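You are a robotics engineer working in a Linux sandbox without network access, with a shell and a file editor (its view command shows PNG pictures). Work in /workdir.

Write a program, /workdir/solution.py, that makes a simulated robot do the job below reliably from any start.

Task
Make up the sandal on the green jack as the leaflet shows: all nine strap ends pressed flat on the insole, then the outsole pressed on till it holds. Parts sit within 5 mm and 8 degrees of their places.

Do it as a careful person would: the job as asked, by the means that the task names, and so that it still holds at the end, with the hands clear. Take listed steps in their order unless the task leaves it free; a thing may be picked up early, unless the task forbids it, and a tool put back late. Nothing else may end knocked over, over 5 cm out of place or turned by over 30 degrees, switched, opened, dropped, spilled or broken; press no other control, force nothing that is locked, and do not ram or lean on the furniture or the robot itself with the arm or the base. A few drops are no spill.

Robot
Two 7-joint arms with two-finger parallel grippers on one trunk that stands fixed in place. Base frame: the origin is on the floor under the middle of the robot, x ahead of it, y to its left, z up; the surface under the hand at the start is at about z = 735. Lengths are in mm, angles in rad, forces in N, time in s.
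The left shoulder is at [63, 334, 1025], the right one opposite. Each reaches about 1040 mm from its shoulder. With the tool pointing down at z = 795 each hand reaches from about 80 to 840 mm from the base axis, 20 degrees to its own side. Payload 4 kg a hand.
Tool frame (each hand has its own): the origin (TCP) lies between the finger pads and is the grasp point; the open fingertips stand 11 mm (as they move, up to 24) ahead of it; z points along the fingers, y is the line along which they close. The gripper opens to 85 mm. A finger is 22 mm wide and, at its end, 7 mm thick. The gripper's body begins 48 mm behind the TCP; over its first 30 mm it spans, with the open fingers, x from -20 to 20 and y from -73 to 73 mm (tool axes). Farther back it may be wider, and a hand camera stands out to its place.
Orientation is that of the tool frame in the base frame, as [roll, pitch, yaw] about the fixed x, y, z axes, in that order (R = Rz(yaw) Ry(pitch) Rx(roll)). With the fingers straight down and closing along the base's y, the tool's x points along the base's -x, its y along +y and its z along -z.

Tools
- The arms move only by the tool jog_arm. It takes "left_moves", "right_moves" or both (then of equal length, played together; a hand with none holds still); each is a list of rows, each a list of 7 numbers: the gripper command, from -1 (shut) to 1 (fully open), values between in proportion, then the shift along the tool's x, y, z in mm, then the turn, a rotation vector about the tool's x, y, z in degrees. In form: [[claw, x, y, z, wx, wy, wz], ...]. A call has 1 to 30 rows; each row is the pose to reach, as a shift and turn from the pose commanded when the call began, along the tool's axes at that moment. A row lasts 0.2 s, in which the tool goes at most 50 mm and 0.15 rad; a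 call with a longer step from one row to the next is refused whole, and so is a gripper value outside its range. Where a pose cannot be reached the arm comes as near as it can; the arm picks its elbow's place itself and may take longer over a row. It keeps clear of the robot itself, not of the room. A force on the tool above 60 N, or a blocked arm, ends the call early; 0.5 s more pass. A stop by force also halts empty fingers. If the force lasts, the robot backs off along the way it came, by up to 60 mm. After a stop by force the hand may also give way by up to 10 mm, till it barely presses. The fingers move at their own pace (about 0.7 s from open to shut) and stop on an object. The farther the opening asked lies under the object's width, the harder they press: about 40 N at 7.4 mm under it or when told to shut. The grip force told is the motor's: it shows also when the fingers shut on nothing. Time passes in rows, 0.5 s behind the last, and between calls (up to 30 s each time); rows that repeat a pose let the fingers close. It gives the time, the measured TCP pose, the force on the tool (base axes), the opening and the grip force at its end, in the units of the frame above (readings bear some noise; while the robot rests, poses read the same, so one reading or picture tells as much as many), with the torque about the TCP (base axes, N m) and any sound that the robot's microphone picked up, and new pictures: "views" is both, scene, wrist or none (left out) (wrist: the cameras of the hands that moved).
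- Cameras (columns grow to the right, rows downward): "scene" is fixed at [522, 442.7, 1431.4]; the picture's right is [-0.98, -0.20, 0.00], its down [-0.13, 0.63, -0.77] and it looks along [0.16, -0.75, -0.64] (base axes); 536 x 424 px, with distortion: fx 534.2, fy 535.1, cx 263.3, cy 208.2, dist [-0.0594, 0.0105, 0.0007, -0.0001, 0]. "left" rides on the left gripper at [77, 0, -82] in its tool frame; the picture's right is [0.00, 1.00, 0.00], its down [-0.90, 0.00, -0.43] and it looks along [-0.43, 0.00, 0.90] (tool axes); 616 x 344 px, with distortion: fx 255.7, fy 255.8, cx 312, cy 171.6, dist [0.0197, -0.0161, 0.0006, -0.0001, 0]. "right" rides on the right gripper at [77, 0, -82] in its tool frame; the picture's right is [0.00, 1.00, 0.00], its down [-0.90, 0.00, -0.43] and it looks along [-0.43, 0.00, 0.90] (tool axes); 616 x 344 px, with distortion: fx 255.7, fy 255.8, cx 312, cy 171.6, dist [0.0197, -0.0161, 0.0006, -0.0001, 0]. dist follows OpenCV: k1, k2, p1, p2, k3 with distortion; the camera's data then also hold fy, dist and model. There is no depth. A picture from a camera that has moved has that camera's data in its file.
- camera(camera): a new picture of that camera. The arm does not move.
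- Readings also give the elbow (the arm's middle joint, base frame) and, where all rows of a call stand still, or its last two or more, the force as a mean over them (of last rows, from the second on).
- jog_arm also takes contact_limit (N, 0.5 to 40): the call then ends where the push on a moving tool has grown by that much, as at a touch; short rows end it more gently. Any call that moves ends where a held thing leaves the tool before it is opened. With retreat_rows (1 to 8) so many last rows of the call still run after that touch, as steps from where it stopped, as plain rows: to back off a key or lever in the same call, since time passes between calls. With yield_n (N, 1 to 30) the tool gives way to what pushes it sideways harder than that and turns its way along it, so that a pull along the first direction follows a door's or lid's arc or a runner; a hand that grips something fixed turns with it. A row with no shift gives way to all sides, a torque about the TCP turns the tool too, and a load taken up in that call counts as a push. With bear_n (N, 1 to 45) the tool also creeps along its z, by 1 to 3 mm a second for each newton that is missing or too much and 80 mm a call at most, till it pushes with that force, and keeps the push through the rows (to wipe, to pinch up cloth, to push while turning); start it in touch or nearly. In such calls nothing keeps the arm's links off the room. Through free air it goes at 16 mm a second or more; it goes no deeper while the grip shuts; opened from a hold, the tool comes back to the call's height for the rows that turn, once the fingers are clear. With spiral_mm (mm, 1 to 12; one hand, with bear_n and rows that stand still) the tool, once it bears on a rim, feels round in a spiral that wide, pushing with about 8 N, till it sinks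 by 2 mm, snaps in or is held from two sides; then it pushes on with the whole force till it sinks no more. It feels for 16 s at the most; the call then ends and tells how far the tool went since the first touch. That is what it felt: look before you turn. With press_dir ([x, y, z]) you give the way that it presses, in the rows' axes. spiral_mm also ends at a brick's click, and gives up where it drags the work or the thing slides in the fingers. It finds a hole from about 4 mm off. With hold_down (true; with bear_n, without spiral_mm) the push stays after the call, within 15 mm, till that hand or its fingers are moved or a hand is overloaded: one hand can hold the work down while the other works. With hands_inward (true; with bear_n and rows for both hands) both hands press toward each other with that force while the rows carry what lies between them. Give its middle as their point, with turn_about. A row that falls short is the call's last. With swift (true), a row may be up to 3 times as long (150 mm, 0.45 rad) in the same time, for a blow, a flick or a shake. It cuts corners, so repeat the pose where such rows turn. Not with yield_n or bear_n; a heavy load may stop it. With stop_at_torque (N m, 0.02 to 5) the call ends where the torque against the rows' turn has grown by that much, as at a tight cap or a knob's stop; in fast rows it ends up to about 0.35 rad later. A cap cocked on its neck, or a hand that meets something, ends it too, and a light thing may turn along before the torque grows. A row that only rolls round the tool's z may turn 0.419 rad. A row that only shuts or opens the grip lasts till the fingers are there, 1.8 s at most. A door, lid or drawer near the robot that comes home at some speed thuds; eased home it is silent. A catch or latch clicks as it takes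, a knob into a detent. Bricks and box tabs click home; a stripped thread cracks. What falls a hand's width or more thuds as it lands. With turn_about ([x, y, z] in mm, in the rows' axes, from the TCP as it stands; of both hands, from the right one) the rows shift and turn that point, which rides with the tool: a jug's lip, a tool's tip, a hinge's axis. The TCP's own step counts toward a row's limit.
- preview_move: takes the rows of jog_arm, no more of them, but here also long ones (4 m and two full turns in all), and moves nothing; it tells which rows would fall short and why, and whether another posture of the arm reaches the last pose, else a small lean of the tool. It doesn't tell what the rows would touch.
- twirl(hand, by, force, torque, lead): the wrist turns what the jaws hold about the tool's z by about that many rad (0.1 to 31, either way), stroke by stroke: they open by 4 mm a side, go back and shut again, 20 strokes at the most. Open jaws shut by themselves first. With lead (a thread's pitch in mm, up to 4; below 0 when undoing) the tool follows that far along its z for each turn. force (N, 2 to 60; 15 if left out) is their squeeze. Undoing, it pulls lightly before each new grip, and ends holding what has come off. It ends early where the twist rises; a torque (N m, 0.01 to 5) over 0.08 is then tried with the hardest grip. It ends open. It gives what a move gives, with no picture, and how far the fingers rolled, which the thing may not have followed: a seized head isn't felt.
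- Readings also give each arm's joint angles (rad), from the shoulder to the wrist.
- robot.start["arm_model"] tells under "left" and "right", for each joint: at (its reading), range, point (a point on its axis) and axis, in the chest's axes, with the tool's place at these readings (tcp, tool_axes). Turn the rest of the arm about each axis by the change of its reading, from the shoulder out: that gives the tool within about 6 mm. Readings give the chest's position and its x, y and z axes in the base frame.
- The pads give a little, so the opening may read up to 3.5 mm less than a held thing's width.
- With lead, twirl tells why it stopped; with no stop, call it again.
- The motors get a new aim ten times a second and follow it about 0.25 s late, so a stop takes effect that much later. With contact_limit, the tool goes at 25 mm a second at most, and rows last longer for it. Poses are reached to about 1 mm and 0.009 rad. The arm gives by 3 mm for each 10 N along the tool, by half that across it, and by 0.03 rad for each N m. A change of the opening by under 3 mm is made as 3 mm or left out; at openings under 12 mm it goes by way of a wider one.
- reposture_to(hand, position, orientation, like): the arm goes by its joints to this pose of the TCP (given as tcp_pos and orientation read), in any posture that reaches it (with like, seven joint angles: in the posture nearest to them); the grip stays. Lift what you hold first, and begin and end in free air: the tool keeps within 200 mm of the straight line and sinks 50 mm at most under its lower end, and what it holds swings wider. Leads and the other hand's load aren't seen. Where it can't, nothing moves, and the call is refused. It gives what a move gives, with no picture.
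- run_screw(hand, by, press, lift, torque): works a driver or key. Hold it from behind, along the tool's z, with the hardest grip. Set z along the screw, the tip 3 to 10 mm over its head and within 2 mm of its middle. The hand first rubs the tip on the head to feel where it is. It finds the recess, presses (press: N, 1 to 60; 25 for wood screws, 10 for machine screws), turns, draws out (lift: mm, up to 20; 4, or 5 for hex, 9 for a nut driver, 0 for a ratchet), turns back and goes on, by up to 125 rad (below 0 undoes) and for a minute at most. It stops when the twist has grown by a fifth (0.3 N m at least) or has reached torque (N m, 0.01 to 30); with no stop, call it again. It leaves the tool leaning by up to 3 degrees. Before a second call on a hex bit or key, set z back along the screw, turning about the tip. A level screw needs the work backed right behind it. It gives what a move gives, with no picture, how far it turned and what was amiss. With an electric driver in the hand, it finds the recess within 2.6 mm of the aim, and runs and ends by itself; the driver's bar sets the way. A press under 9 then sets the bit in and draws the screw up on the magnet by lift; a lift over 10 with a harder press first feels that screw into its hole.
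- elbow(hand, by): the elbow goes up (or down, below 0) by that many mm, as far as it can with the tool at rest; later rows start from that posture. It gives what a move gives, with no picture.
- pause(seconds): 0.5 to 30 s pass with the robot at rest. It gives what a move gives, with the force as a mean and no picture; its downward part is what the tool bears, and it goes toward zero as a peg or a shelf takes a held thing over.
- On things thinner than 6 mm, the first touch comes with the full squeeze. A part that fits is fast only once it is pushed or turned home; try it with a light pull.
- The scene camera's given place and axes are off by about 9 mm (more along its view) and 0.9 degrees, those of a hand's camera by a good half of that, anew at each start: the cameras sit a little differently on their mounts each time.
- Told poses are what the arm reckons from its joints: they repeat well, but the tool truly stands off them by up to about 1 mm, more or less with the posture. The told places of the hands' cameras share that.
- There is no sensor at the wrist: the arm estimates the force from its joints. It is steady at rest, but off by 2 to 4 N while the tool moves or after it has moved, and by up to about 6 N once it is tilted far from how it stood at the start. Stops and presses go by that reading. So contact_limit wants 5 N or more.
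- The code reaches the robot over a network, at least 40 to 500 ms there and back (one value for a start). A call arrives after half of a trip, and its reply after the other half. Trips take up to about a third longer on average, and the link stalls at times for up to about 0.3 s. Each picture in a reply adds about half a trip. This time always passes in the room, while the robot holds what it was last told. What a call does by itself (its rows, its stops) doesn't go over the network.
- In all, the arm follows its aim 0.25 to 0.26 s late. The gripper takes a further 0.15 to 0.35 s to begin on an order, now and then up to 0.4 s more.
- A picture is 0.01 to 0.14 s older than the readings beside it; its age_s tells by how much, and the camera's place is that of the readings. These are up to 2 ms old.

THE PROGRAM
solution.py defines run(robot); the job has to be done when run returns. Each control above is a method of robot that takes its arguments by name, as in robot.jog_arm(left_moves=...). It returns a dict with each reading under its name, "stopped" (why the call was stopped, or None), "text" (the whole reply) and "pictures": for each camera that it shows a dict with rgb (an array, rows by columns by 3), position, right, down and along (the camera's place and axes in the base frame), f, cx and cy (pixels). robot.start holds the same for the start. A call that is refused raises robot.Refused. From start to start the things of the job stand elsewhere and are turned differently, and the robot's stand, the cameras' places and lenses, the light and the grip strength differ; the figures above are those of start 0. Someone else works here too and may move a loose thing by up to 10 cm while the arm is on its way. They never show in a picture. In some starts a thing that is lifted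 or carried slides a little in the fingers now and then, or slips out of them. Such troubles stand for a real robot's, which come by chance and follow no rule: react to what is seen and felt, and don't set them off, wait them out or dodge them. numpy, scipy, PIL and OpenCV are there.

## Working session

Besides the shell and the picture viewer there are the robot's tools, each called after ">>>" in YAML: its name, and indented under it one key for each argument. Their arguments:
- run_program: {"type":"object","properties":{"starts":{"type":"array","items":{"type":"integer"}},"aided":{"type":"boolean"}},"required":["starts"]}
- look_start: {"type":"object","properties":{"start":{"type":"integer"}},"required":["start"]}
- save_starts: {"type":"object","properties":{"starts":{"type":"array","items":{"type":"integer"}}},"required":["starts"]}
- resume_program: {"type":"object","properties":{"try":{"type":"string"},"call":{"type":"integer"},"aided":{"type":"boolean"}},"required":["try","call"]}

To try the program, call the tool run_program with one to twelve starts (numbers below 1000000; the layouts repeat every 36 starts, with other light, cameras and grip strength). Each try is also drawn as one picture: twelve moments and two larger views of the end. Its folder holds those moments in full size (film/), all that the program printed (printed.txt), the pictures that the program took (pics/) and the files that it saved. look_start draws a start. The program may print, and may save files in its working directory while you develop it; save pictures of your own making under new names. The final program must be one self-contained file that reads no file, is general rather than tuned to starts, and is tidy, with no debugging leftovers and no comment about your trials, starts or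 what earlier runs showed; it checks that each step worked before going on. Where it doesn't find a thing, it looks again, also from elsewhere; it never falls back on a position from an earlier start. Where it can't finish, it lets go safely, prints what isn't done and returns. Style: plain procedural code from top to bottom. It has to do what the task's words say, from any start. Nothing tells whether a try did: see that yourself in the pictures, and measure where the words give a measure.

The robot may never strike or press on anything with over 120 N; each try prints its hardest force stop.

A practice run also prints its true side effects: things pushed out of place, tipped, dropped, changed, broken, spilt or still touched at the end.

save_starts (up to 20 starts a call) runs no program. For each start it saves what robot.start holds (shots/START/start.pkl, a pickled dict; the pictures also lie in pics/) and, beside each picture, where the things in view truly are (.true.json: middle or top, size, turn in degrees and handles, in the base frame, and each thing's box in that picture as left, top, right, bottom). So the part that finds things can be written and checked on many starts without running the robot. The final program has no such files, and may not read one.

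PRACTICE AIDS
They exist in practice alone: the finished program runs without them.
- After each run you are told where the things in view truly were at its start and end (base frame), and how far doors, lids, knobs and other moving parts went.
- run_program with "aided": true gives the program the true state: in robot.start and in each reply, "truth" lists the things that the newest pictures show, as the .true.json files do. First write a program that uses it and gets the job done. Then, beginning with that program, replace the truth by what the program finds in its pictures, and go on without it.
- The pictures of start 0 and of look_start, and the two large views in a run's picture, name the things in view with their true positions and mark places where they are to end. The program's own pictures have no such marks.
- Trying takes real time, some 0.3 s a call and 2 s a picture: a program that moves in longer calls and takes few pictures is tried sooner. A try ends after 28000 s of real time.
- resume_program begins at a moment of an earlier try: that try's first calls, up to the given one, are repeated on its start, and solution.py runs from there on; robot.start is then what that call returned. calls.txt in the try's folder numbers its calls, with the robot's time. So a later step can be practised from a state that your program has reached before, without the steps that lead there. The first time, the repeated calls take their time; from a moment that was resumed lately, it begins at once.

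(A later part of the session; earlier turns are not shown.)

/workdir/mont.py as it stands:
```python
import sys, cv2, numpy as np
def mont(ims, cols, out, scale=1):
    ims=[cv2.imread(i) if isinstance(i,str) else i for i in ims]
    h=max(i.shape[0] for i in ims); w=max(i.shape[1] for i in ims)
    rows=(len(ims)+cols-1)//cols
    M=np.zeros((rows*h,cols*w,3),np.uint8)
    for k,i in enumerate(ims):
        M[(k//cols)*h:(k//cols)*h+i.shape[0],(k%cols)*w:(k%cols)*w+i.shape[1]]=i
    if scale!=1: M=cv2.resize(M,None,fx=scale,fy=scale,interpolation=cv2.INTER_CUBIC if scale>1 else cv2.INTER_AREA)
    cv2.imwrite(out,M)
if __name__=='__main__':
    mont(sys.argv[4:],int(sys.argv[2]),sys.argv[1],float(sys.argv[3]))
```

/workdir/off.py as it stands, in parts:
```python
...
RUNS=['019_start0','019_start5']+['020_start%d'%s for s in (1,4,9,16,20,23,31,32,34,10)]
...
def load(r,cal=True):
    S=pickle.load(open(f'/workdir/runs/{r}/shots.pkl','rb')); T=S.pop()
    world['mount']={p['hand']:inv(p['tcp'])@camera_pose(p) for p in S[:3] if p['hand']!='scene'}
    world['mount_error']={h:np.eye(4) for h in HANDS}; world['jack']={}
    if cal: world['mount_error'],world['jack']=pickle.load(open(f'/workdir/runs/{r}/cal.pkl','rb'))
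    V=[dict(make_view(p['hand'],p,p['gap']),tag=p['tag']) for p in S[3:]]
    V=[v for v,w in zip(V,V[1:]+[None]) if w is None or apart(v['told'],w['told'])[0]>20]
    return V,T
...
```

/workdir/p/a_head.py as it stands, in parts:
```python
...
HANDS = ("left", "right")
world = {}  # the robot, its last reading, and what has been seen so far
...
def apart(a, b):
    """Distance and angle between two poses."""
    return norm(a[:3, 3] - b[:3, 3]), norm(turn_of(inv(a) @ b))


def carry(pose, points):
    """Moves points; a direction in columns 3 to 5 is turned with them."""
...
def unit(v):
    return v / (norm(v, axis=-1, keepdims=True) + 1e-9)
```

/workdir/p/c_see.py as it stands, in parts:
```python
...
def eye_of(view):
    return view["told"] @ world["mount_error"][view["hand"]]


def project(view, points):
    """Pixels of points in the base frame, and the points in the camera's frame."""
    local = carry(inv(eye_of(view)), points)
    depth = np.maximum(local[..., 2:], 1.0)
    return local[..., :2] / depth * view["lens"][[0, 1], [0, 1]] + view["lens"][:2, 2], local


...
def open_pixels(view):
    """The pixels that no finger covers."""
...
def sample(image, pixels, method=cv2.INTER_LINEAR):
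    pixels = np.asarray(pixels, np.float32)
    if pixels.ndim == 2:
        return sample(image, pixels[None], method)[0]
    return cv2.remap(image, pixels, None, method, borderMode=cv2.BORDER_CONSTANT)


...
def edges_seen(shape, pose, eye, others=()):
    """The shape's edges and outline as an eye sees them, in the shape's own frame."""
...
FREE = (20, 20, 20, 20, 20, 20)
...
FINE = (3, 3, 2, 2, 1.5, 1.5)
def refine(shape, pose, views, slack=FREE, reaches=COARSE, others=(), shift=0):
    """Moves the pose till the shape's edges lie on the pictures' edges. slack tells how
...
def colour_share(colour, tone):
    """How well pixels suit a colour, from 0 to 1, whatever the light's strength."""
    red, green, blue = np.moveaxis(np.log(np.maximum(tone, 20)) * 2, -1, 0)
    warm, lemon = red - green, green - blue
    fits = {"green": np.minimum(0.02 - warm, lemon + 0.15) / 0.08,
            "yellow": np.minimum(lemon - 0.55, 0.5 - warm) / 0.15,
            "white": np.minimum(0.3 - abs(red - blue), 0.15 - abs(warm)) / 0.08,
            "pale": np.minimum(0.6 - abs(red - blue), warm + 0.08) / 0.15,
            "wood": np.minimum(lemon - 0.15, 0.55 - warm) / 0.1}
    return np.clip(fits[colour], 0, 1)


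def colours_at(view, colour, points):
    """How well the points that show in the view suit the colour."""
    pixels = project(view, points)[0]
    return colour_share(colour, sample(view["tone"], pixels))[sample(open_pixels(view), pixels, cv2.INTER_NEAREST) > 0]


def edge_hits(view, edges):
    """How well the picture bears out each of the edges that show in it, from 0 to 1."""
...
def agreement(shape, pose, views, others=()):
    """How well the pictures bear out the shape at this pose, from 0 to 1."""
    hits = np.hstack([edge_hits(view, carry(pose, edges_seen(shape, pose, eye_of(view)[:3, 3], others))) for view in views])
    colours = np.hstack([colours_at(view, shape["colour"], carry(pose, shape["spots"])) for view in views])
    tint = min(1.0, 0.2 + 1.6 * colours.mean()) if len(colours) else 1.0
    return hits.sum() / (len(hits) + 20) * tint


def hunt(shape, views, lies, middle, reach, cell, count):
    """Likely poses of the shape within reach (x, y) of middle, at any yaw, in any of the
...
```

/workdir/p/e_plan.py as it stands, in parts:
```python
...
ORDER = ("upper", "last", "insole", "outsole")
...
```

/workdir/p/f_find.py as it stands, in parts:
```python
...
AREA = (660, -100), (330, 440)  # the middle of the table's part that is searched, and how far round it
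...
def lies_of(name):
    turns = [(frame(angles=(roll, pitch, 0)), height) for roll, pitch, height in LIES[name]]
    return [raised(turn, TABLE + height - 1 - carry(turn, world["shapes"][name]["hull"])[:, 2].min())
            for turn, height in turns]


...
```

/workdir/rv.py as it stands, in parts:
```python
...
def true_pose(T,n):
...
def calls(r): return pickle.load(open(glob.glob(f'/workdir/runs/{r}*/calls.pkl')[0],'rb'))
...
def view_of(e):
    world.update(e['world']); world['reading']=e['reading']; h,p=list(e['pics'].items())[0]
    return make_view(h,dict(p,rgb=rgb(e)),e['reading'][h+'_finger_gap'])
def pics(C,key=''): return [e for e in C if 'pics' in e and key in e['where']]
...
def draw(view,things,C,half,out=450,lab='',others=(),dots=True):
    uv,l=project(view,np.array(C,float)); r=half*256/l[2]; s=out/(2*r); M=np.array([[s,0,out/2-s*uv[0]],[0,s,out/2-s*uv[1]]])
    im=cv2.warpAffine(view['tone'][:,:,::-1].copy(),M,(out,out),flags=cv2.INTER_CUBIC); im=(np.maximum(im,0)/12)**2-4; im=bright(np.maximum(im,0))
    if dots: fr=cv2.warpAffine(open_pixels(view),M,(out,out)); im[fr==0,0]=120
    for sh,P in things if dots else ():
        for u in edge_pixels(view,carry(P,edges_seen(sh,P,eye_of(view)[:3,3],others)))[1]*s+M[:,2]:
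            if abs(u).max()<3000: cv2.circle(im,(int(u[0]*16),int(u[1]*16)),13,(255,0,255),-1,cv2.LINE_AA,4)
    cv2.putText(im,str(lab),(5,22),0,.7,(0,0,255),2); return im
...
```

```bash
cd /workdir && cat p/h_press.py p/i_run.py hook.py rv.py mk.sh resume.py
```

```text
# ---------------------------------------------------------------------------- pressing

TIP_EDGE = (-11, 0, fingertip(0))  # the shut fingertips' edge that is lowest when the hand leans


def presser(points):
    """A hand that reaches the points with its shut fingers leaning toward its shoulder, and
    its pose when the fingertips' edge is at the origin."""
    options = []
    for hand, lean in product(HANDS, (15, 22, 30, 38)):
        x, y, _ = np.mean(points, 0) - shoulder(hand)
        pose = frame(angles=(0, -lean, np.degrees(np.arctan2(y, x)))) @ pointing_down((0, 0, 0), 180)
        pose = pose @ frame(np.negative(TIP_EDGE))
        cost = strain(hand, [frame(point) @ pose for point in points]).max()
        options.append((cost + lean / 8 + np.hypot(x, y) / 200, hand, pose))
    return min(options, key=lambda option: option[0])[1:]


def fold(hand, stance, strap, height):
    """Sweeps a strap's end inward with the fingertips and presses it down to a height over its fold."""
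    upper, (hinge, out, across) = world["poses"]["upper"], strap_axes(strap)
    out, across = upper[:3, :3] @ out, upper[:3, :3] @ across
    hinge = carry(upper, hinge) - 3 * across * (across @ stance[:3, 0])
    tips = carry(stance, hand_hull(0))
    start = (tips[tips[:, 2] < 15] @ -out).max() + 14

    def at(outward, up):
        return frame(hinge + outward * out + (0, 0, up)) @ stance

    return (move(hand, at(start, 24), step=25) and move(hand, at(start, 6), step=8, hold=1)
            and move(hand, at(-8.5, 6), step=5) and move(hand, at(-8.5, height), step=2, hold=3)
            and move(hand, at(-8.5, 24), step=10))


def lies_flat(strap, views):
    """Whether a strap's end covers the insole's yellow rim, and shows its edges there."""
    upper = world["poses"]["upper"]
    spots = carry(upper, strap_axes(strap)[0] + np.outer((0.65, 0.75), strap_end(strap, True)))
    yellow = np.hstack([colours_at(view, "yellow", spots) for view in views])
    flat, standing = [sum(edge_hits(view, carry(upper, end_edges(strap, way))).sum() for view in views)
                      for way in (True, False)]
    return len(yellow) > 0 and yellow.mean() < 0.4 and flat > 0.7 * standing


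def fold_ends():
    """Folds eight ends and then the ninth. Those that spring back are pressed again, deeper."""
    hand, stance = presser([carry(world["poses"]["upper"], strap_axes(strap)[0]) + (20, 0, 24) for strap in STRAPS])
    heights, folded = {strap: [0.5, -1.5, -4, -7] for strap in STRAPS}, []
    while True:
        views = close_views(hand, raised(world["poses"]["upper"], FOLD_Z), 190)
        world["shapes"]["upper"] = upper_shape(folded)
        world["poses"]["upper"] = refine(world["shapes"]["upper"], world["poses"]["upper"], views,
                                         (3, 3, 1, 0.5, 0.5, 2), COARSE[2:], things_but("upper"))
        folded = [strap for strap in STRAPS if lies_flat(strap, views)]
        if folded == STRAPS:
            world["shapes"]["upper"] = upper_shape(folded)
            return hand
        travel(hand, frame(carry(world["poses"]["upper"], (0, 0, FOLD_Z + 35))) @ stance, gap=0)
        for strap in [strap for strap in STRAPS[:8] if strap not in folded] or STRAPS[8:]:
            if not (heights[strap] and fold(hand, stance, strap, heights[strap].pop(0))):
                raise RuntimeError(f"strap end {STRAPS.index(strap) + 1} does not stay flat")
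            folded.append(strap)


def press_outsole(force, seconds):
    """Bears on the outsole's cross. The arm gives way outward, so the push aims a little inward."""
    cross = carry(world["poses"]["outsole"], (-12, 0, 7))
    hand, stance = presser([cross + (0, 0, 30)])
    park(other(hand))
    touch = frame(cross) @ stance
    travel(hand, raised(touch, 20), gap=0)
    settle(hand, raised(touch, 10))
    move(hand, raised(touch, -8), step=2, contact_limit=5)
    push = unit(0.17 * unit((shoulder(hand) - cross) * (1, 1, 0)) - (0, 0, 1))
    move(hand, hold=round(seconds / 0.2) - 1, bear_n=force, press_dir=(push @ tool(hand)[:3, :3]).tolist())
    move(hand, frame(-push * (20 + 0.8 * force)) @ tool(hand), step=10)


def outsole_holds(hand, views):
    """Lifts the outsole a little, while the other hand's camera sees whether the upper comes along."""
    hand, grasp = choose_grasp("outsole", hand)
    if hand is None or not grip(hand, "outsole", grasp, views):
        return False
    watcher, upper, shape = other(hand), world["poses"]["upper"], world["shapes"]["upper"]
    rest = tool(hand)
    before = look(watcher, upper[:3, 3], 300, (55 if watcher == "right" else -55, 0, 0))
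    move(hand, raised(rest, 7), step=2, hold=3)
    after = snap(watcher)
    move(hand, raised(rest, -1), step=2, hold=1, contact_limit=8)
    let_go(hand, JAWS["outsole"][2])
    park(watcher)
    upper = refine(shape, upper, [before], (2, 2, 2, 1, 1, 1), FINE, things_but("upper"))
    scores = [agreement(shape, raised(upper, height), [after], things_but("upper")) for height in range(9)]
    return np.argmax(scores) > 2


def bond():
    hand = hand_for("outsole")
    locate("insole", hand)
    for force in (40, 45, 45):
        hand = place("outsole", hand)
        press_outsole(force, 6)
        if outsole_holds(hand, locate("outsole", hand)):
            return
    raise RuntimeError("the outsole does not hold")


# ----------------------------------------------------------------------------- the job

def begin(robot):
    start = robot.start
    world.update(robot=robot, reading=start, arm=start["arm_model"], chest=np.array(start["chest position"]),
                 grip=dict.fromkeys(HANDS, 1.0), held={}, poses={}, jack={},
                 mount_error=dict.fromkeys(HANDS, np.eye(4)))
    world["mount"] = {hand: inv(tool(hand)) @ camera_pose(start["pictures"][hand]) for hand in HANDS}
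    world["shapes"] = dict(jack=jack_shape(), upper=upper_shape(), last=last_shape(), insole=insole_shape(),
                           outsole=outsole_shape())


def clear_off():
    """Sets down what a hand still holds, where it was taken from, and takes both hands away."""
    for hand, (name, hold) in list(world["held"].items()):
        back = world["poses"][name] @ inv(hold)
        if holding(hand) and travel(hand, raised(back, 30)):
            move(hand, raised(back, -15), step=3, contact_limit=6)
        let_go(hand, JAWS[name][1])
    for hand in HANDS:
        park(hand)


def run(robot):
    begin(robot)
    to_do = ["upper on the jack", "last on the pin", "insole on the last", "strap ends flat", "outsole pressed on"]
    try:
        find_jack()
        for name in ("upper", "last", "insole"):
            place(name, hand_for(name))
            to_do.pop(0)
        place("insole", fold_ends())
        to_do.pop(0)
        bond()
        print("The sandal is made up.")
    except (RuntimeError, robot.Refused) as trouble:
        print(f"Stopped: {trouble}. Not done: {', '.join(to_do)}.")
    try:
        clear_off()
    except (RuntimeError, robot.Refused) as trouble:
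        print(f"The hands could not be taken away: {trouble}.")


# ===== practice hook =====
import pickle, sys, traceback, time, copy
np.set_printoptions(precision=1, suppress=True, linewidth=200)
LOG = dict(calls=[], events=[], n=0, truth={})
NAMES = dict(upper='moulded upper', last='drilled last', insole='cemented insole', outsole='filled outsole')
ORD = 'first second third fourth fifth sixth seventh eighth ninth'.split()
TXT = open('log.txt', 'w')
def six(M): return np.r_[M[:3, 3], Rotation.from_matrix(M[:3, :3]).as_euler('xyz', degrees=True)]
def say(*a): print(LOG['n'], '%.0fs' % world['reading']['time'], *a, file=TXT, flush=True)
def where():
    return '/'.join(f.name for f in traceback.extract_stack() if f.name in globals() and f.name not in ('run', 'where', 'move', '_run'))
class Spy:
    def __init__(s, r): s.r = r; s.start = r.start; s.Refused = r.Refused
    def __getattr__(s, k):
        def f(**kw):
            try: r = getattr(s.r, k)(**kw)
            except s.Refused as e: say('REFUSED', k, e); raise
            LOG['n'] += 1
            if r.get('truth'):
                LOG['truth'] = {t['name']: t for t in r['truth']}
            e = dict(n=LOG['n'], kind=k, where=where(), kw={a: b for a, b in kw.items()}, reply={a: b for a, b in r.items() if a not in ('pictures', 'truth')})
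            if r.get('pictures'):
                e['pics'] = {h: dict(p, rgb=cv2.imencode('.png', p['rgb'])[1]) for h, p in r['pictures'].items()}
                e['truth'] = LOG['truth']; e['reading'] = {a: b for a, b in world['reading'].items() if a not in ('pictures', 'truth')}
                e['world'] = copy.deepcopy({a: world[a] for a in ('mount', 'mount_error', 'jack', 'poses', 'held', 'grip')})
            LOG['calls'].append(e)
            if k == 'jog_arm':
                h = 'left' if 'left_moves' in kw else 'right'
                if r['stopped'] or r.get('sound') or 'bear_n' in kw: say('  ', e['where'], h, 'stop:', (r['stopped'] or '')[11:80], 'sound:', r.get('sound'), 'F', r[h + '_force'], 'at', r[h + '_tcp_pos'], 'gap', r[h + '_finger_gap'])
            return r
        return f
def true_pose(n, T=None):
    T = T or LOG['truth']
    if NAMES[n] not in T: return None
    t = T[NAMES[n]]; M = frame(t['centre'], (0, 0, t['yaw']))
    if n == 'upper':
        A = [(0, 0, 0)]; B = [t['centre']]
        for o, s in zip(ORD, STRAPS):
            if o + ' strap end' in T: A.append((s[0], s[1], 34.5)); B.append(T[o + ' strap end']['pivot'])
        if len(A) > 3:
            A, B = np.array(A), np.array(B); M[:3, :3] = Rotation.align_vectors(B - B.mean(0), A - A.mean(0))[0].as_matrix(); M[:3, 3] = B.mean(0) - M[:3, :3] @ A.mean(0)
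    return M
def err(n, P):
    T = true_pose(n)
    return '' if T is None else f"err {six(inv(T) @ P)} tilt {LOG['truth'][NAMES[n]]['tilt']}"
def rel(P): return six(inv(world['poses']['jack']) @ P)
def state():
    return ' '.join(f"{n[0]}{rel(true_pose(n))[[0, 1, 2, 5]]}" for n in ORDER if true_pose(n) is not None and norm(rel(true_pose(n))[:2]) < 40) + ' ' + str([LOG['truth'].get(o + ' strap end', {}).get('now') for o in ORD])
def wrap(name, after):
    g = globals()[name]
    def w(*a, **k):
        r = g(*a, **k)
        try: after(r, *a, **k)
        except Exception: say('hook', traceback.format_exc())
        return r
    globals()[name] = w
_agreement = agreement
def agreement(*a, **k):
    LOG['score'] = _agreement(*a, **k); return LOG['score']
wrap('search', lambda r, n, *a: say('search', n, '%.2f' % r[0], six(r[1]), err(n, r[1]) if n != 'jack' else ''))
wrap('measure', lambda r, n, *a: say('measure', n, '%.2f' % r[0], 'rel', rel(r[1]), err(n, r[1])))
wrap('calibrate', lambda r, h, *a: say('calibrate', h, six(r)[[0, 1, 5]], six(world['mount_error'][h])))
wrap('choose_grasp', lambda r, n, *a, **k: say('grasp', n, r[0], None if r[0] is None else (np.degrees(np.arcsin([-r[1][0, 2], -r[1][1, 2], r[1][0, 1]])).round(), r[1][:2, 0].round(1))))
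wrap('grip', lambda r, h, n, *a: say('grip', n, h, r, 'score %.2f' % LOG['score'], 'gap', gap_of(h)))
wrap('look_at_held', lambda r, h: say('held', r, '%.2f' % LOG['score'], 'gap', gap_of(h), 'rel', rel(tool(h) @ world['held'][h][1]), err(world['held'][h][0], tool(h) @ world['held'][h][1])))
wrap('lay', lambda r, *a: say('lay', r))
wrap('slide', lambda r, *a: say('slid'))
wrap('place', lambda r, n, *a: say('PLACED', n, state()))
wrap('presser', lambda r, *a: say('presser', r[0], six(r[1])[3:]))
wrap('fold', lambda r, h, st, s, d: (not r or d != .5) and say('fold', STRAPS.index(s), d, r))
def _flat(r, s, views):
    t = LOG['truth'].get(ORD[STRAPS.index(s)] + ' strap end', {}).get('now')
    if t is not None and (abs(t) < 10) != r: say('WRONG FLAT', STRAPS.index(s), r, t)
wrap('lies_flat', _flat)
wrap('fold_ends', lambda r, *a: say('FOLDED', state()))
wrap('outsole_holds', lambda r, *a: say('HOLDS', r, state()))
_run = run
def run(robot):
    try: _run(Spy(robot))
    finally:
        say('END', state() if 'jack' in world['poses'] else '', 'cpu', time.process_time())
        pickle.dump(LOG['calls'], open('calls.pkl', 'wb'))
import glob,pickle,time,sys,os
for f in sorted(glob.glob('/workdir/p/[a-h]_*.py')): exec(compile(open(f).read(),f,'exec'))
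from mont import mont
np.set_printoptions(precision=1,suppress=True,linewidth=190)
def six(M): return np.r_[M[:3,3],Rotation.from_matrix(M[:3,:3]).as_euler('xyz',degrees=True)]
NAMES=dict(upper='moulded upper',last='drilled last',insole='cemented insole',outsole='filled outsole')
ORD='first second third fourth fifth sixth seventh eighth ninth'.split()
def shapes(): world['shapes']=dict(jack=jack_shape(),upper=upper_shape(),last=last_shape(),insole=insole_shape(),outsole=outsole_shape())
def true_pose(T,n):
    if NAMES[n] not in T: return None
    t=T[NAMES[n]]; M=frame(t['centre'],(0,0,t['yaw']))
    if n=='upper':
        A=[(0,0,0)];B=[t['centre']]
        for o,s in zip(ORD,STRAPS):
            if o+' strap end' in T: A.append((s[0],s[1],34.5)); B.append(T[o+' strap end']['pivot'])
        if len(A)>3:
            A,B=np.array(A),np.array(B); M[:3,:3]=Rotation.align_vectors(B-B.mean(0),A-A.mean(0))[0].as_matrix(); M[:3,3]=B.mean(0)-M[:3,:3]@A.mean(0)
    return M
def calls(r): return pickle.load(open(glob.glob(f'/workdir/runs/{r}*/calls.pkl')[0],'rb'))
def rgb(e): return cv2.imdecode(list(e['pics'].values())[0]['rgb'],1)
def view_of(e):
    world.update(e['world']); world['reading']=e['reading']; h,p=list(e['pics'].items())[0]
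    return make_view(h,dict(p,rgb=rgb(e)),e['reading'][h+'_finger_gap'])
def pics(C,key=''): return [e for e in C if 'pics' in e and key in e['where']]
def bright(im): return np.clip(255*(im/(np.percentile(im,99.5)+1))**.8,0,255).astype(np.uint8)
def plain(E,cols=3,scale=.7,out='v/a.png'):
    ims=[]
    for e in E:
        im=bright(rgb(e)[:,:,::-1]).copy(); cv2.putText(im,f"{e['n']} {e['where'][-28:]}",(5,22),0,.7,(0,0,255),2); ims.append(im)
    mont(ims,cols,out,scale)
def draw(view,things,C,half,out=450,lab='',others=(),dots=True):
    uv,l=project(view,np.array(C,float)); r=half*256/l[2]; s=out/(2*r); M=np.array([[s,0,out/2-s*uv[0]],[0,s,out/2-s*uv[1]]])
    im=cv2.warpAffine(view['tone'][:,:,::-1].copy(),M,(out,out),flags=cv2.INTER_CUBIC); im=(np.maximum(im,0)/12)**2-4; im=bright(np.maximum(im,0))
    if dots: fr=cv2.warpAffine(open_pixels(view),M,(out,out)); im[fr==0,0]=120
    for sh,P in things if dots else ():
        for u in edge_pixels(view,carry(P,edges_seen(sh,P,eye_of(view)[:3,3],others)))[1]*s+M[:,2]:
            if abs(u).max()<3000: cv2.circle(im,(int(u[0]*16),int(u[1]*16)),13,(255,0,255),-1,cv2.LINE_AA,4)
    cv2.putText(im,str(lab),(5,22),0,.7,(0,0,255),2); return im
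def rd(e,h):
    r=e['reply']; return r.get(h+'_tcp_pos'),r.get(h+'_force'),r.get(h+'_finger_gap'),r.get(h+'_grasp_force'),(r['stopped'] or '')[:70]
shapes()
#!/bin/bash
cd /workdir; cat p/*.py "$@" > solution.py; python -m py_compile solution.py && wc -l solution.py
import sys,pickle,glob,base64,zlib
r,n=sys.argv[1],int(sys.argv[2])
C=pickle.load(open(glob.glob(f'runs/{r}*/calls.pkl')[0],'rb'))
e=[e for e in C if 'pics' in e and e['n']<=n][-1]; W=e['world']
W['arm']=pickle.load(open('shots/0/start.pkl','rb'))['arm_model']
for c in C:
    if c['n']<=n:
        for h in('left','right'):
            if h+'_moves' in c['kw']: W['grip'][h]=c['kw'][h+'_moves'][-1][0]
print(f'''
import base64
def begin(robot):
    world.update(pickle.loads(base64.b64decode({base64.b64encode(pickle.dumps(W))!r})))
    world.update(robot=robot, reading=robot.start, chest=np.array([0,0,1024.8])); LOG['n']={n}
    world["shapes"] = dict(jack=jack_shape(), upper=upper_shape(), last=last_shape(), insole=insole_shape(), outsole=outsole_shape())
    world["reading"]=robot.pause(seconds=.5)
''')
```

```bash
cd /workdir && export OMP_NUM_THREADS=1 OPENBLAS_NUM_THREADS=1 && ls runs | tail -5 && head -30 runs/024_start0/log.txt | cut -c1-200 && cat > t1.py <<'E'
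from rv import *
for r in ('024_start0','024_start5','024_start9'):
    C=calls(r); E=pics(C,'close_views')[:3]; V=[view_of(e) for e in E]
    P=true_pose(E[-1]['truth'],'upper'); sh=world['shapes']['upper']
    P=refine(sh,P,V)
    hits=np.hstack([edge_hits(v,carry(P,edges_seen(sh,P,eye_of(v)[:3,3]))) for v in V])
    col=np.hstack([colours_at(v,'pale',carry(P,sh['spots'])) for v in V])
    print(r,hits.mean(),col.mean(),agreement(sh,P,V))
    for v in V:
        t=sample(v['tone'],project(v,carry(P,sh['spots']))[0]); print(np.median((t/12)**2-4,0))
    if r=='024_start0': mont([draw(v,[(sh,P)],P[:3,3],100,dots=d) for d in (0,1) for v in V],3,'v/a.png',1)
E
python t1.py
```

```text
022_start9
023_start9
024_start0
024_start5
024_start9
28 50s search jack 0.40 [ 651.9 -216.2  734.3    0.     0.    -6.5] 
37 73s calibrate left [ 653.7 -214.3   -6.4] [ 6.1 -2.1 -7.7 -0.   0.3  0.1]
47 102s calibrate right [ 653.2 -212.6   -6. ] [-0.4 -0.8  8.6  0.2 -0.7 -0. ]
47 102s search upper 0.55 [ 567.6  -38.9  768.7   -0.3   -0.3 -158.2] err [ 0.8  2.8 -0.7 -0.3 -0.2 -0.9] tilt 0
47 102s search last 0.67 [ 535.  -341.8  785.9   -0.7   -0.4  -38.2] err [-0.3 -1.2 -0.1 -0.7 -0.4 -0.2] tilt 0
47 102s search insole 0.87 [ 758.4 -328.5  747.5    1.4   -0.6 -123.2] err [ 0.8 -0.3 -1.5  1.4 -0.6 -0.2] tilt 0
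47 102s search outsole 0.77 [ 822.8 -132.9  744.7   -6.5   -1.3  102. ] err [-1.6  1.6  2.7 -6.5 -1.3 -0. ] tilt 0
47 102s grasp upper right (array([ -0., -40.,  90.]), array([-0. ,  0.8]))
53 119s measure upper 0.35 rel [-103.7  165.5   34.8   -0.2   -0.1 -151.5] err [ 0.1  1.1 -0.3 -0.2 -0.  -0.3] tilt 0
53 119s search upper 0.36 [ 567.5  -36.8  769.2   -0.4   -0.  -157.5] err [ 0.1  0.9 -0.2 -0.4  0.1 -0.2] tilt 0
53 119s measure upper 0.36 rel [-103.7  165.6   34.6   -0.2   -0.1 -151.5] err [ 0.1  0.9 -0.5 -0.2  0.  -0.2] tilt 0
53 119s grasp upper right (array([ -0., -40.,  90.]), array([-0. ,  0.8]))
59 130s measure upper 0.36 rel [-103.9  165.5   34.2    0.1   -0.1 -151.5] err [ 0.3  0.9 -0.9  0.1 -0.  -0.2] tilt 0
59 130s search upper 0.36 [ 567.3  -36.8  768.7   -0.3   -0.1 -157.5] err [ 0.3  0.8 -0.7 -0.2  0.  -0.1] tilt 0
59 130s measure upper 0.36 rel [-103.9  165.6   34.2    0.1   -0.2 -151.5] err [ 0.3  0.9 -0.9  0.1 -0.  -0.2] tilt 0
84 170s search upper 0.54 [ 567.4  -39.3  769.3   -0.2    0.  -157.7] err [ 1.1  3.1 -0.1 -0.2  0.1 -0.4] tilt 0
84 170s grasp upper right (array([ -0., -40.,  90.]), array([-0. ,  0.8]))
91 190s measure upper 0.36 rel [-103.7  165.4   34.8   -0.3   -0.1 -151.6] err [ 0.2  1.1 -0.4 -0.3 -0.  -0.3] tilt 0
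91 190s search upper 0.36 [ 567.5  -37.   769.3   -0.5    0.  -157.5] err [ 0.2  1.  -0.1 -0.5  0.1 -0.2] tilt 0
91 190s measure upper 0.36 rel [-103.7  165.5   34.7   -0.3   -0.1 -151.5] err [ 0.2  1.1 -0.4 -0.3 -0.  -0.3] tilt 0
91 190s grasp upper right (array([ -0., -40.,  90.]), array([-0. ,  0.8]))
97 201s measure upper 0.36 rel [-103.7  165.6   34.5   -0.    -0.1 -151.5] err [ 0.1  1.  -0.6 -0.  -0.  -0.2] tilt 0
97 201s search upper 0.36 [ 567.5  -36.9  768.9   -0.2   -0.1 -157.5] err [ 0.1  0.9 -0.5 -0.2  0.  -0.2] tilt 0
97 201s measure upper 0.36 rel [-103.7  165.6   34.5    0.1   -0.1 -151.4] err [ 0.1  0.9 -0.6  0.1 -0.  -0.2] tilt 0
122 243s search upper 0.49 [ 567.2  -38.5  768.3   -0.1   -0.3 -157.8] err [ 1.   2.3 -1.1 -0.1 -0.2 -0.5] tilt 0
122 243s grasp upper right (array([ -0., -40.,  90.]), array([-0. ,  0.8]))
129 263s measure upper 0.35 rel [-103.8  165.5   34.4   -0.    -0.  -151.4] err [ 0.3  1.  -0.7 -0.   0.1 -0.2] tilt 0
129 263s search upper 0.35 [ 567.3  -36.8  768.7   -0.2   -0.1 -157.4] err [ 0.3  0.8 -0.7 -0.2  0.  -0. ] tilt 0
129 263s measure upper 0.35 rel [-103.9  165.6   34.3    0.    -0.1 -151.4] err [ 0.3  0.9 -0.8  0.   0.  -0.1] tilt 0
129 263s grasp upper right (array([ -0., -40.,  90.]), array([-0. ,  0.8]))
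024_start0 0.5626728248768034 0.28047445 0.36054357467030107
[163.7 126.7  82.6]
[148.1 110.3  71.9]
[152.6 127.2  86.8]
024_start5 0.5527708151506182 0.9231412 0.5447712375073386
[159.3 141.  104. ]
[168.3 151.8 113.4]
[160.8 141.9 103.7]
024_start9 0.5629059158078071 0.99931294 0.5557442629349343
[114.7 103.3  81.3]
[108.3  97.   77.3]
[104.6  91.7  71.4]
```

View /workdir/v/a.png

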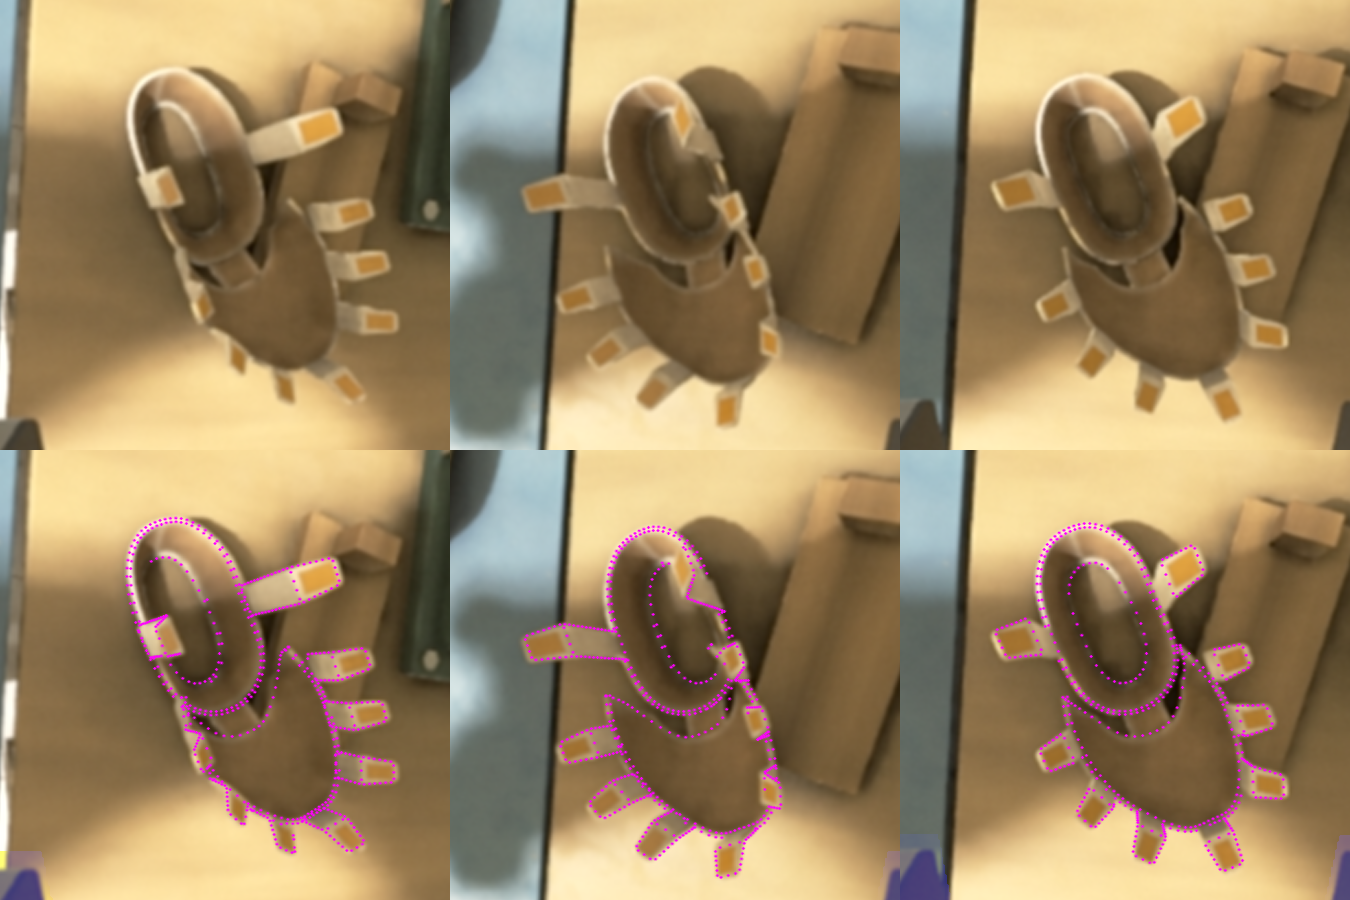

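```bash
cd /workdir && cat off.py | head -50; ls shots | wc -l; ls runs; cat plantest.py
```

```text
import glob,pickle,time,sys,os
for f in sorted(glob.glob('/workdir/p/[a-c]_*.py')): exec(compile(open(f).read(),f,'exec'))
from mont import mont
np.set_printoptions(precision=1,suppress=True,linewidth=170)
def six(M): return np.r_[M[:3,3],Rotation.from_matrix(M[:3,:3]).as_euler('xyz',degrees=True)]
def shapes(): world['shapes']=dict(jack=jack_shape(),upper=upper_shape(),last=last_shape(),insole=insole_shape(),outsole=outsole_shape())
RUNS=['019_start0','019_start5']+['020_start%d'%s for s in (1,4,9,16,20,23,31,32,34,10)]
NAMES=dict(upper='moulded upper',last='drilled last',insole='cemented insole',outsole='filled outsole',rest='toe rest')
ORD='first second third fourth fifth sixth seventh eighth ninth'.split()
def true_pose(T,n):
    t=T[NAMES[n]]; M=frame(t['centre'],(0,0,t['yaw']))
    if n=='upper' and t['tilt']:
        A=[(0,0,0)];B=[t['centre']]
        for o,s in zip(ORD,STRAPS):
            if o+' strap end' in T: A.append((s[0],s[1],34.5)); B.append(T[o+' strap end']['pivot'])
        A,B=np.array(A),np.array(B); M[:3,:3]=Rotation.align_vectors(B-B.mean(0),A-A.mean(0))[0].as_matrix(); M[:3,3]=B.mean(0)-M[:3,:3]@A.mean(0)
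    return M
def load(r,cal=True):
    S=pickle.load(open(f'/workdir/runs/{r}/shots.pkl','rb')); T=S.pop()
    world['mount']={p['hand']:inv(p['tcp'])@camera_pose(p) for p in S[:3] if p['hand']!='scene'}
    world['mount_error']={h:np.eye(4) for h in HANDS}; world['jack']={}
    if cal: world['mount_error'],world['jack']=pickle.load(open(f'/workdir/runs/{r}/cal.pkl','rb'))
    V=[dict(make_view(p['hand'],p,p['gap']),tag=p['tag']) for p in S[3:]]
    V=[v for v,w in zip(V,V[1:]+[None]) if w is None or apart(v['told'],w['told'])[0]>20]
    return V,T
def draw(view,things,C,half,out=450,lab='',others=(),dots=True):
    uv,l=project(view,np.array(C,float)); r=half*256/l[2]; s=out/(2*r); M=np.array([[s,0,out/2-s*uv[0]],[0,s,out/2-s*uv[1]]])
    im=cv2.warpAffine(view['tone'][:,:,::-1].copy(),M,(out,out),flags=cv2.INTER_CUBIC); im=(np.maximum(im,0)/12)**2-4; im=np.maximum(im,0)
    im=np.clip(255*(im/(np.percentile(im,99.5)+1))**.8,0,255).astype(np.uint8)
    fr=cv2.warpAffine(open_pixels(view),M,(out,out)); im[fr==0,0]=120
    for sh,P in things if dots else ():
        for u in edge_pixels(view,carry(P,edges_seen(sh,P,eye_of(view)[:3,3],others)))[1]*s+M[:,2]:
            if abs(u).max()<3000: cv2.circle(im,(int(u[0]*16),int(u[1]*16)),13,(255,0,255),-1,cv2.LINE_AA,4)
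    cv2.putText(im,str(lab),(5,22),0,.7,(0,0,255),2); return im
shapes()
38
002_start1
004_start0
005_start0
006_start29
007_start29
008_start29
009_start29
010_start29
011_start29
012_start29
013_start29
014_start29
015_start29
016_start29
017_start29
018_start29
019_start0
019_start5
020_start1
020_start10
020_start16
020_start20
020_start23
020_start31
020_start32
020_start34
020_start4
020_start9
021_start9
022_start9
023_start9
024_start0
024_start5
024_start9
import glob,pickle,time,sys
for f in sorted(glob.glob('/workdir/p/[a-e]_*.py')): exec(compile(open(f).read(),f,'exec'))
np.set_printoptions(precision=1,suppress=True,linewidth=170)
import truth as TR
def six(M): return np.r_[M[:3,3],Rotation.from_matrix(M[:3,:3]).as_euler('xyz',degrees=True)]
t=time.time(); world['shapes']=dict(jack=jack_shape(),upper=upper_shape(),last=last_shape(),insole=insole_shape(),outsole=outsole_shape()); print('shapes',time.time()-t)
NAMES=dict(upper='moulded upper',last='drilled last',insole='cemented insole',outsole='filled outsole')
def true_pose(T,n):
    t=T[NAMES[n]]; M=frame(t['centre'],(0,0,t['yaw']))
    if n=='upper' and t['tilt']:
        A=[(0,0,0)];B=[t['centre']]
        for o,s in zip(TR.ORD,STRAPS):
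            if o+' strap end' in T: A.append((s[0],s[1],34.5)); B.append(T[o+' strap end']['pivot'])
        if len(A)<3: return None
        A,B=np.array(A),np.array(B); M[:3,:3]=Rotation.align_vectors(B-B.mean(0),A-A.mean(0))[0].as_matrix(); M[:3,3]=B.mean(0)-M[:3,:3]@A.mean(0)
    return M
UP=[upper_shape(),upper_shape(STRAPS)]
if __name__=='__main__':
    st=pickle.load(open('shots/0/start.pkl','rb')); world['arm']=st['arm_model']; world['chest']=np.array(st['chest position'])
    for r in ['019_start0','019_start5']+['020_start%d'%s for s in (1,4,9,16,20,23,31,32,34,10)]:
        T=pickle.load(open(f'runs/{r}/shots.pkl','rb'))[-1]; J=pickle.load(open(f'runs/{r}/cal.pkl','rb'))[1]['right']
        world['poses']=dict(jack=J,**{n:true_pose(T,n) for n in ORDER}); print(r,six(J)[[0,1,5]])
        for n in ORDER:
            world['shapes']['upper']=UP[n=='outsole']
            t=time.time(); P=world['poses'][n]; h,G=choose_grasp(n); t=time.time()-t
            if h is None: print('  ',n,six(P),'NONE')
            else:
                S=J@SEATS[n]; print('  ',n,six(P),h,'z',np.degrees(np.arcsin(-G[:2,2])),'y',np.degrees(np.arcsin(G[0,1])).round(),'strain',strain(h,[P@G,S@G]),'risk %.1f t %.1f'%(risk(n,P,S,G),t))
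            world['poses'][n]=J@SEATS[n]
```

```bash
cd /workdir && export OMP_NUM_THREADS=1 OPENBLAS_NUM_THREADS=1 && cat > t2.py <<'E'
from off import *
np.set_printoptions(precision=2)
for r in RUNS:
    V,T=load(r)
    for h in HANDS:
        s=f'{r:12s}{h:6s}'
        for n in ('jack','upper','last','insole','outsole'):
            P=world['jack'][h] if n=='jack' else true_pose(T,n); sh=world['shapes'][n]; out=[]
            for v in V:
                if v['hand']!=h: continue
                px,l=project(v,carry(P,sh['spots']))
                if unit(l.mean(0))[2]<.8: continue
                ok=sample(open_pixels(v),px,cv2.INTER_NEAREST)>0
                if ok.sum()>5: out.append(sample(v['tone'],px)[ok])
            if out:
                R,G,B=np.log(np.maximum(np.vstack(out),20)).T*2
                s+=f' | {n[0]} {np.median(R-G):5.2f} {np.median(G-B):5.2f}'
            else: s+=' |              '
        print(s)
E
python t2.py
```

```text
019_start0  left   | j -0.22  0.17 | u  0.14  0.30 | l  0.23  0.58 | i  0.28  1.18 | o -0.01  0.00
019_start0  right  | j -0.10  0.24 | u  0.20  0.38 | l  0.22  0.63 | i  0.19  1.21 | o  0.00  0.00
019_start5  left   | j -0.20  0.17 | u  0.05  0.12 | l  0.25  0.60 | i  0.26  1.13 | o  0.01  0.03
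019_start5  right  | j -0.12  0.18 | u  0.10  0.28 | l  0.15  0.56 | i  0.13  1.11 | o -0.00  0.00
020_start1  left   | j -0.19  0.16 | u  0.11  0.16 | l  0.24  0.59 | i  0.22  1.01 | o  0.01  0.01
020_start1  right  | j -0.09  0.22 | u  0.09  0.18 | l  0.26  0.55 | i  0.16  1.04 | o -0.02 -0.01
020_start4  left   | j -0.17  0.19 | u  0.06  0.11 | l  0.26  0.61 | i  0.22  1.15 | o  0.01  0.02
020_start4  right  | j -0.07  0.27 | u  0.17  0.32 | l  0.14  0.59 | i  0.12  1.02 | o -0.00  0.00
020_start9  left   | j -0.22  0.08 | u  0.05  0.16 | l  0.17  0.52 | i  0.29  1.02 | o -0.04 -0.02
020_start9  right  | j -0.15  0.12 | u  0.10  0.22 | l  0.18  0.50 | i  0.19  1.06 | o  0.00  0.03
020_start16 left   | j -0.13  0.17 | u  0.10  0.11 | l  0.30  0.61 | i  0.23  1.16 | o  0.06  0.04
020_start16 right  | j -0.13  0.14 | u  0.07  0.12 | l  0.29  0.56 | i  0.40  1.05 | o  0.01  0.01
020_start20 left   | j -0.21  0.10 | u  0.10  0.22 | l  0.24  0.52 | i  0.22  1.03 | o  0.04  0.10
020_start20 right  | j -0.09  0.11 | u  0.14  0.25 | l  0.19  0.53 | i  0.16  1.02 | o  0.04  0.04
020_start23 left   | j -0.21  0.18 | u  0.04  0.06 | l  0.24  0.63 | i  0.15  1.17 | o  0.01  0.02
020_start23 right  | j -0.08  0.24 | u  0.00  0.02 | l  0.13  0.56 | i  0.10  0.95 | o  0.01  0.07
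020_start31 left   | j -0.23  0.11 | u  0.12  0.23 | l  0.23  0.53 | i  0.27  1.10 | o -0.00 -0.01
020_start31 right  | j -0.13  0.12 | u  0.16  0.25 | l  0.16  0.52 | i  0.13  1.02 | o  0.00  0.00
020_start32 left   | j -0.14  0.16 | u  0.13  0.28 | l  0.22  0.59 | i  0.22  1.16 | o -0.00  0.01
020_start32 right  | j -0.12  0.24 | u  0.15  0.29 | l  0.22  0.57 |               | o  0.00  0.02
020_start34 left   | j -0.26  0.07 | u  0.05  0.18 | l  0.15  0.47 | i  0.25  0.99 | o -0.04 -0.03
020_start34 right  | j -0.14  0.13 | u  0.11  0.21 | l  0.22  0.55 | i  0.22  1.08 | o  0.01  0.01
020_start10 left   | j -0.24  0.18 | u  0.14  0.32 | l  0.22  0.61 | i  0.13  1.14 | o -0.02  0.00
020_start10 right  | j -0.12  0.25 | u  0.12  0.33 | l  0.09  0.58 | i  0.10  1.00 | o -0.03  0.09
```

```bash
cd /workdir && export OMP_NUM_THREADS=1 OPENBLAS_NUM_THREADS=1 && sed -i 's/"pale": np.minimum(0.6 - abs/"pale": np.minimum(0.85 - abs/' p/c_see.py && cat > t3.py <<'E'
from off import *
for f in sorted(glob.glob('/workdir/p/[d-f]_*.py')): exec(compile(open(f).read(),f,'exec'))
np.set_printoptions(precision=2)
for r in RUNS[int(sys.argv[1])::2]:
    V,T=load(r)
    tags=sorted(set(v['tag'] for v in V))
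    S=[v for v in V if v['tag'].startswith('s')] or V
    s=f'{r:12s}{len(S)}'
    for n in ORDER:
        P=true_pose(T,n); sh=world['shapes'][n]; good=near_=far=0
        for pose in hunt(sh,S,lies_of(n),*AREA,3,12):
            near=sorted(S,key=lambda view:-unit(project(view,pose[:3,3])[1])[2])[:4]
            pose=refine(sh,pose,near,FREE,FINE); a=agreement(sh,pose,near); d,an=apart(pose,P)
            if d<8 and an<12: good=max(good,a)
            elif d<40: near_=max(near_,a)
            else: far=max(far,a)
        s+=f' | {n[0]} {good:.2f} {near_:.2f} {far:.2f}'
    print(s,flush=True)
print(tags)
E
python t3.py 0 > o0.txt 2>&1 & python t3.py 1 > o1.txt 2>&1; wait; cat o0.txt o1.txt
```

```text
019_start0  8 | u 0.54 0.00 0.20 | l 0.64 0.34 0.26 | i 0.85 0.58 0.11 | o 0.90 0.54 0.30
020_start1  8 | u 0.53 0.29 0.22 | l 0.67 0.37 0.27 | i 0.72 0.54 0.09 | o 0.82 0.47 0.30
020_start9  8 | u 0.37 0.31 0.20 | l 0.68 0.41 0.28 | i 0.82 0.51 0.06 | o 0.86 0.54 0.31
020_start20 8 | u 0.53 0.22 0.21 | l 0.59 0.30 0.22 | i 0.77 0.45 0.05 | o 0.68 0.39 0.29
020_start31 8 | u 0.49 0.00 0.28 | l 0.62 0.30 0.22 | i 0.85 0.49 0.12 | o 0.87 0.51 0.27
020_start34 8 | u 0.45 0.42 0.26 | l 0.61 0.37 0.26 | i 0.71 0.48 0.09 | o 0.69 0.43 0.27
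['insole', 'jack', 'last', 'outsole', 'survey', 'upper']
019_start5  8 | u 0.53 0.00 0.25 | l 0.74 0.37 0.21 | i 0.68 0.42 0.07 | o 0.60 0.39 0.21
020_start4  8 | u 0.52 0.30 0.33 | l 0.64 0.33 0.20 | i 0.77 0.52 0.18 | o 0.87 0.51 0.29
020_start16 8 | u 0.53 0.00 0.23 | l 0.58 0.32 0.25 | i 0.82 0.50 0.06 | o 0.88 0.54 0.11
020_start23 8 | u 0.50 0.00 0.19 | l 0.66 0.39 0.24 | i 0.89 0.51 0.06 | o 0.90 0.50 0.32
020_start32 8 | u 0.42 0.24 0.26 | l 0.65 0.39 0.21 | i 0.69 0.00 0.06 | o 0.67 0.38 0.24
020_start10 8 | u 0.40 0.22 0.19 | l 0.69 0.42 0.28 | i 0.86 0.49 0.06 | o 0.82 0.50 0.27
['insole', 'jack', 'last', 'outsole', 'survey', 'upper']
```

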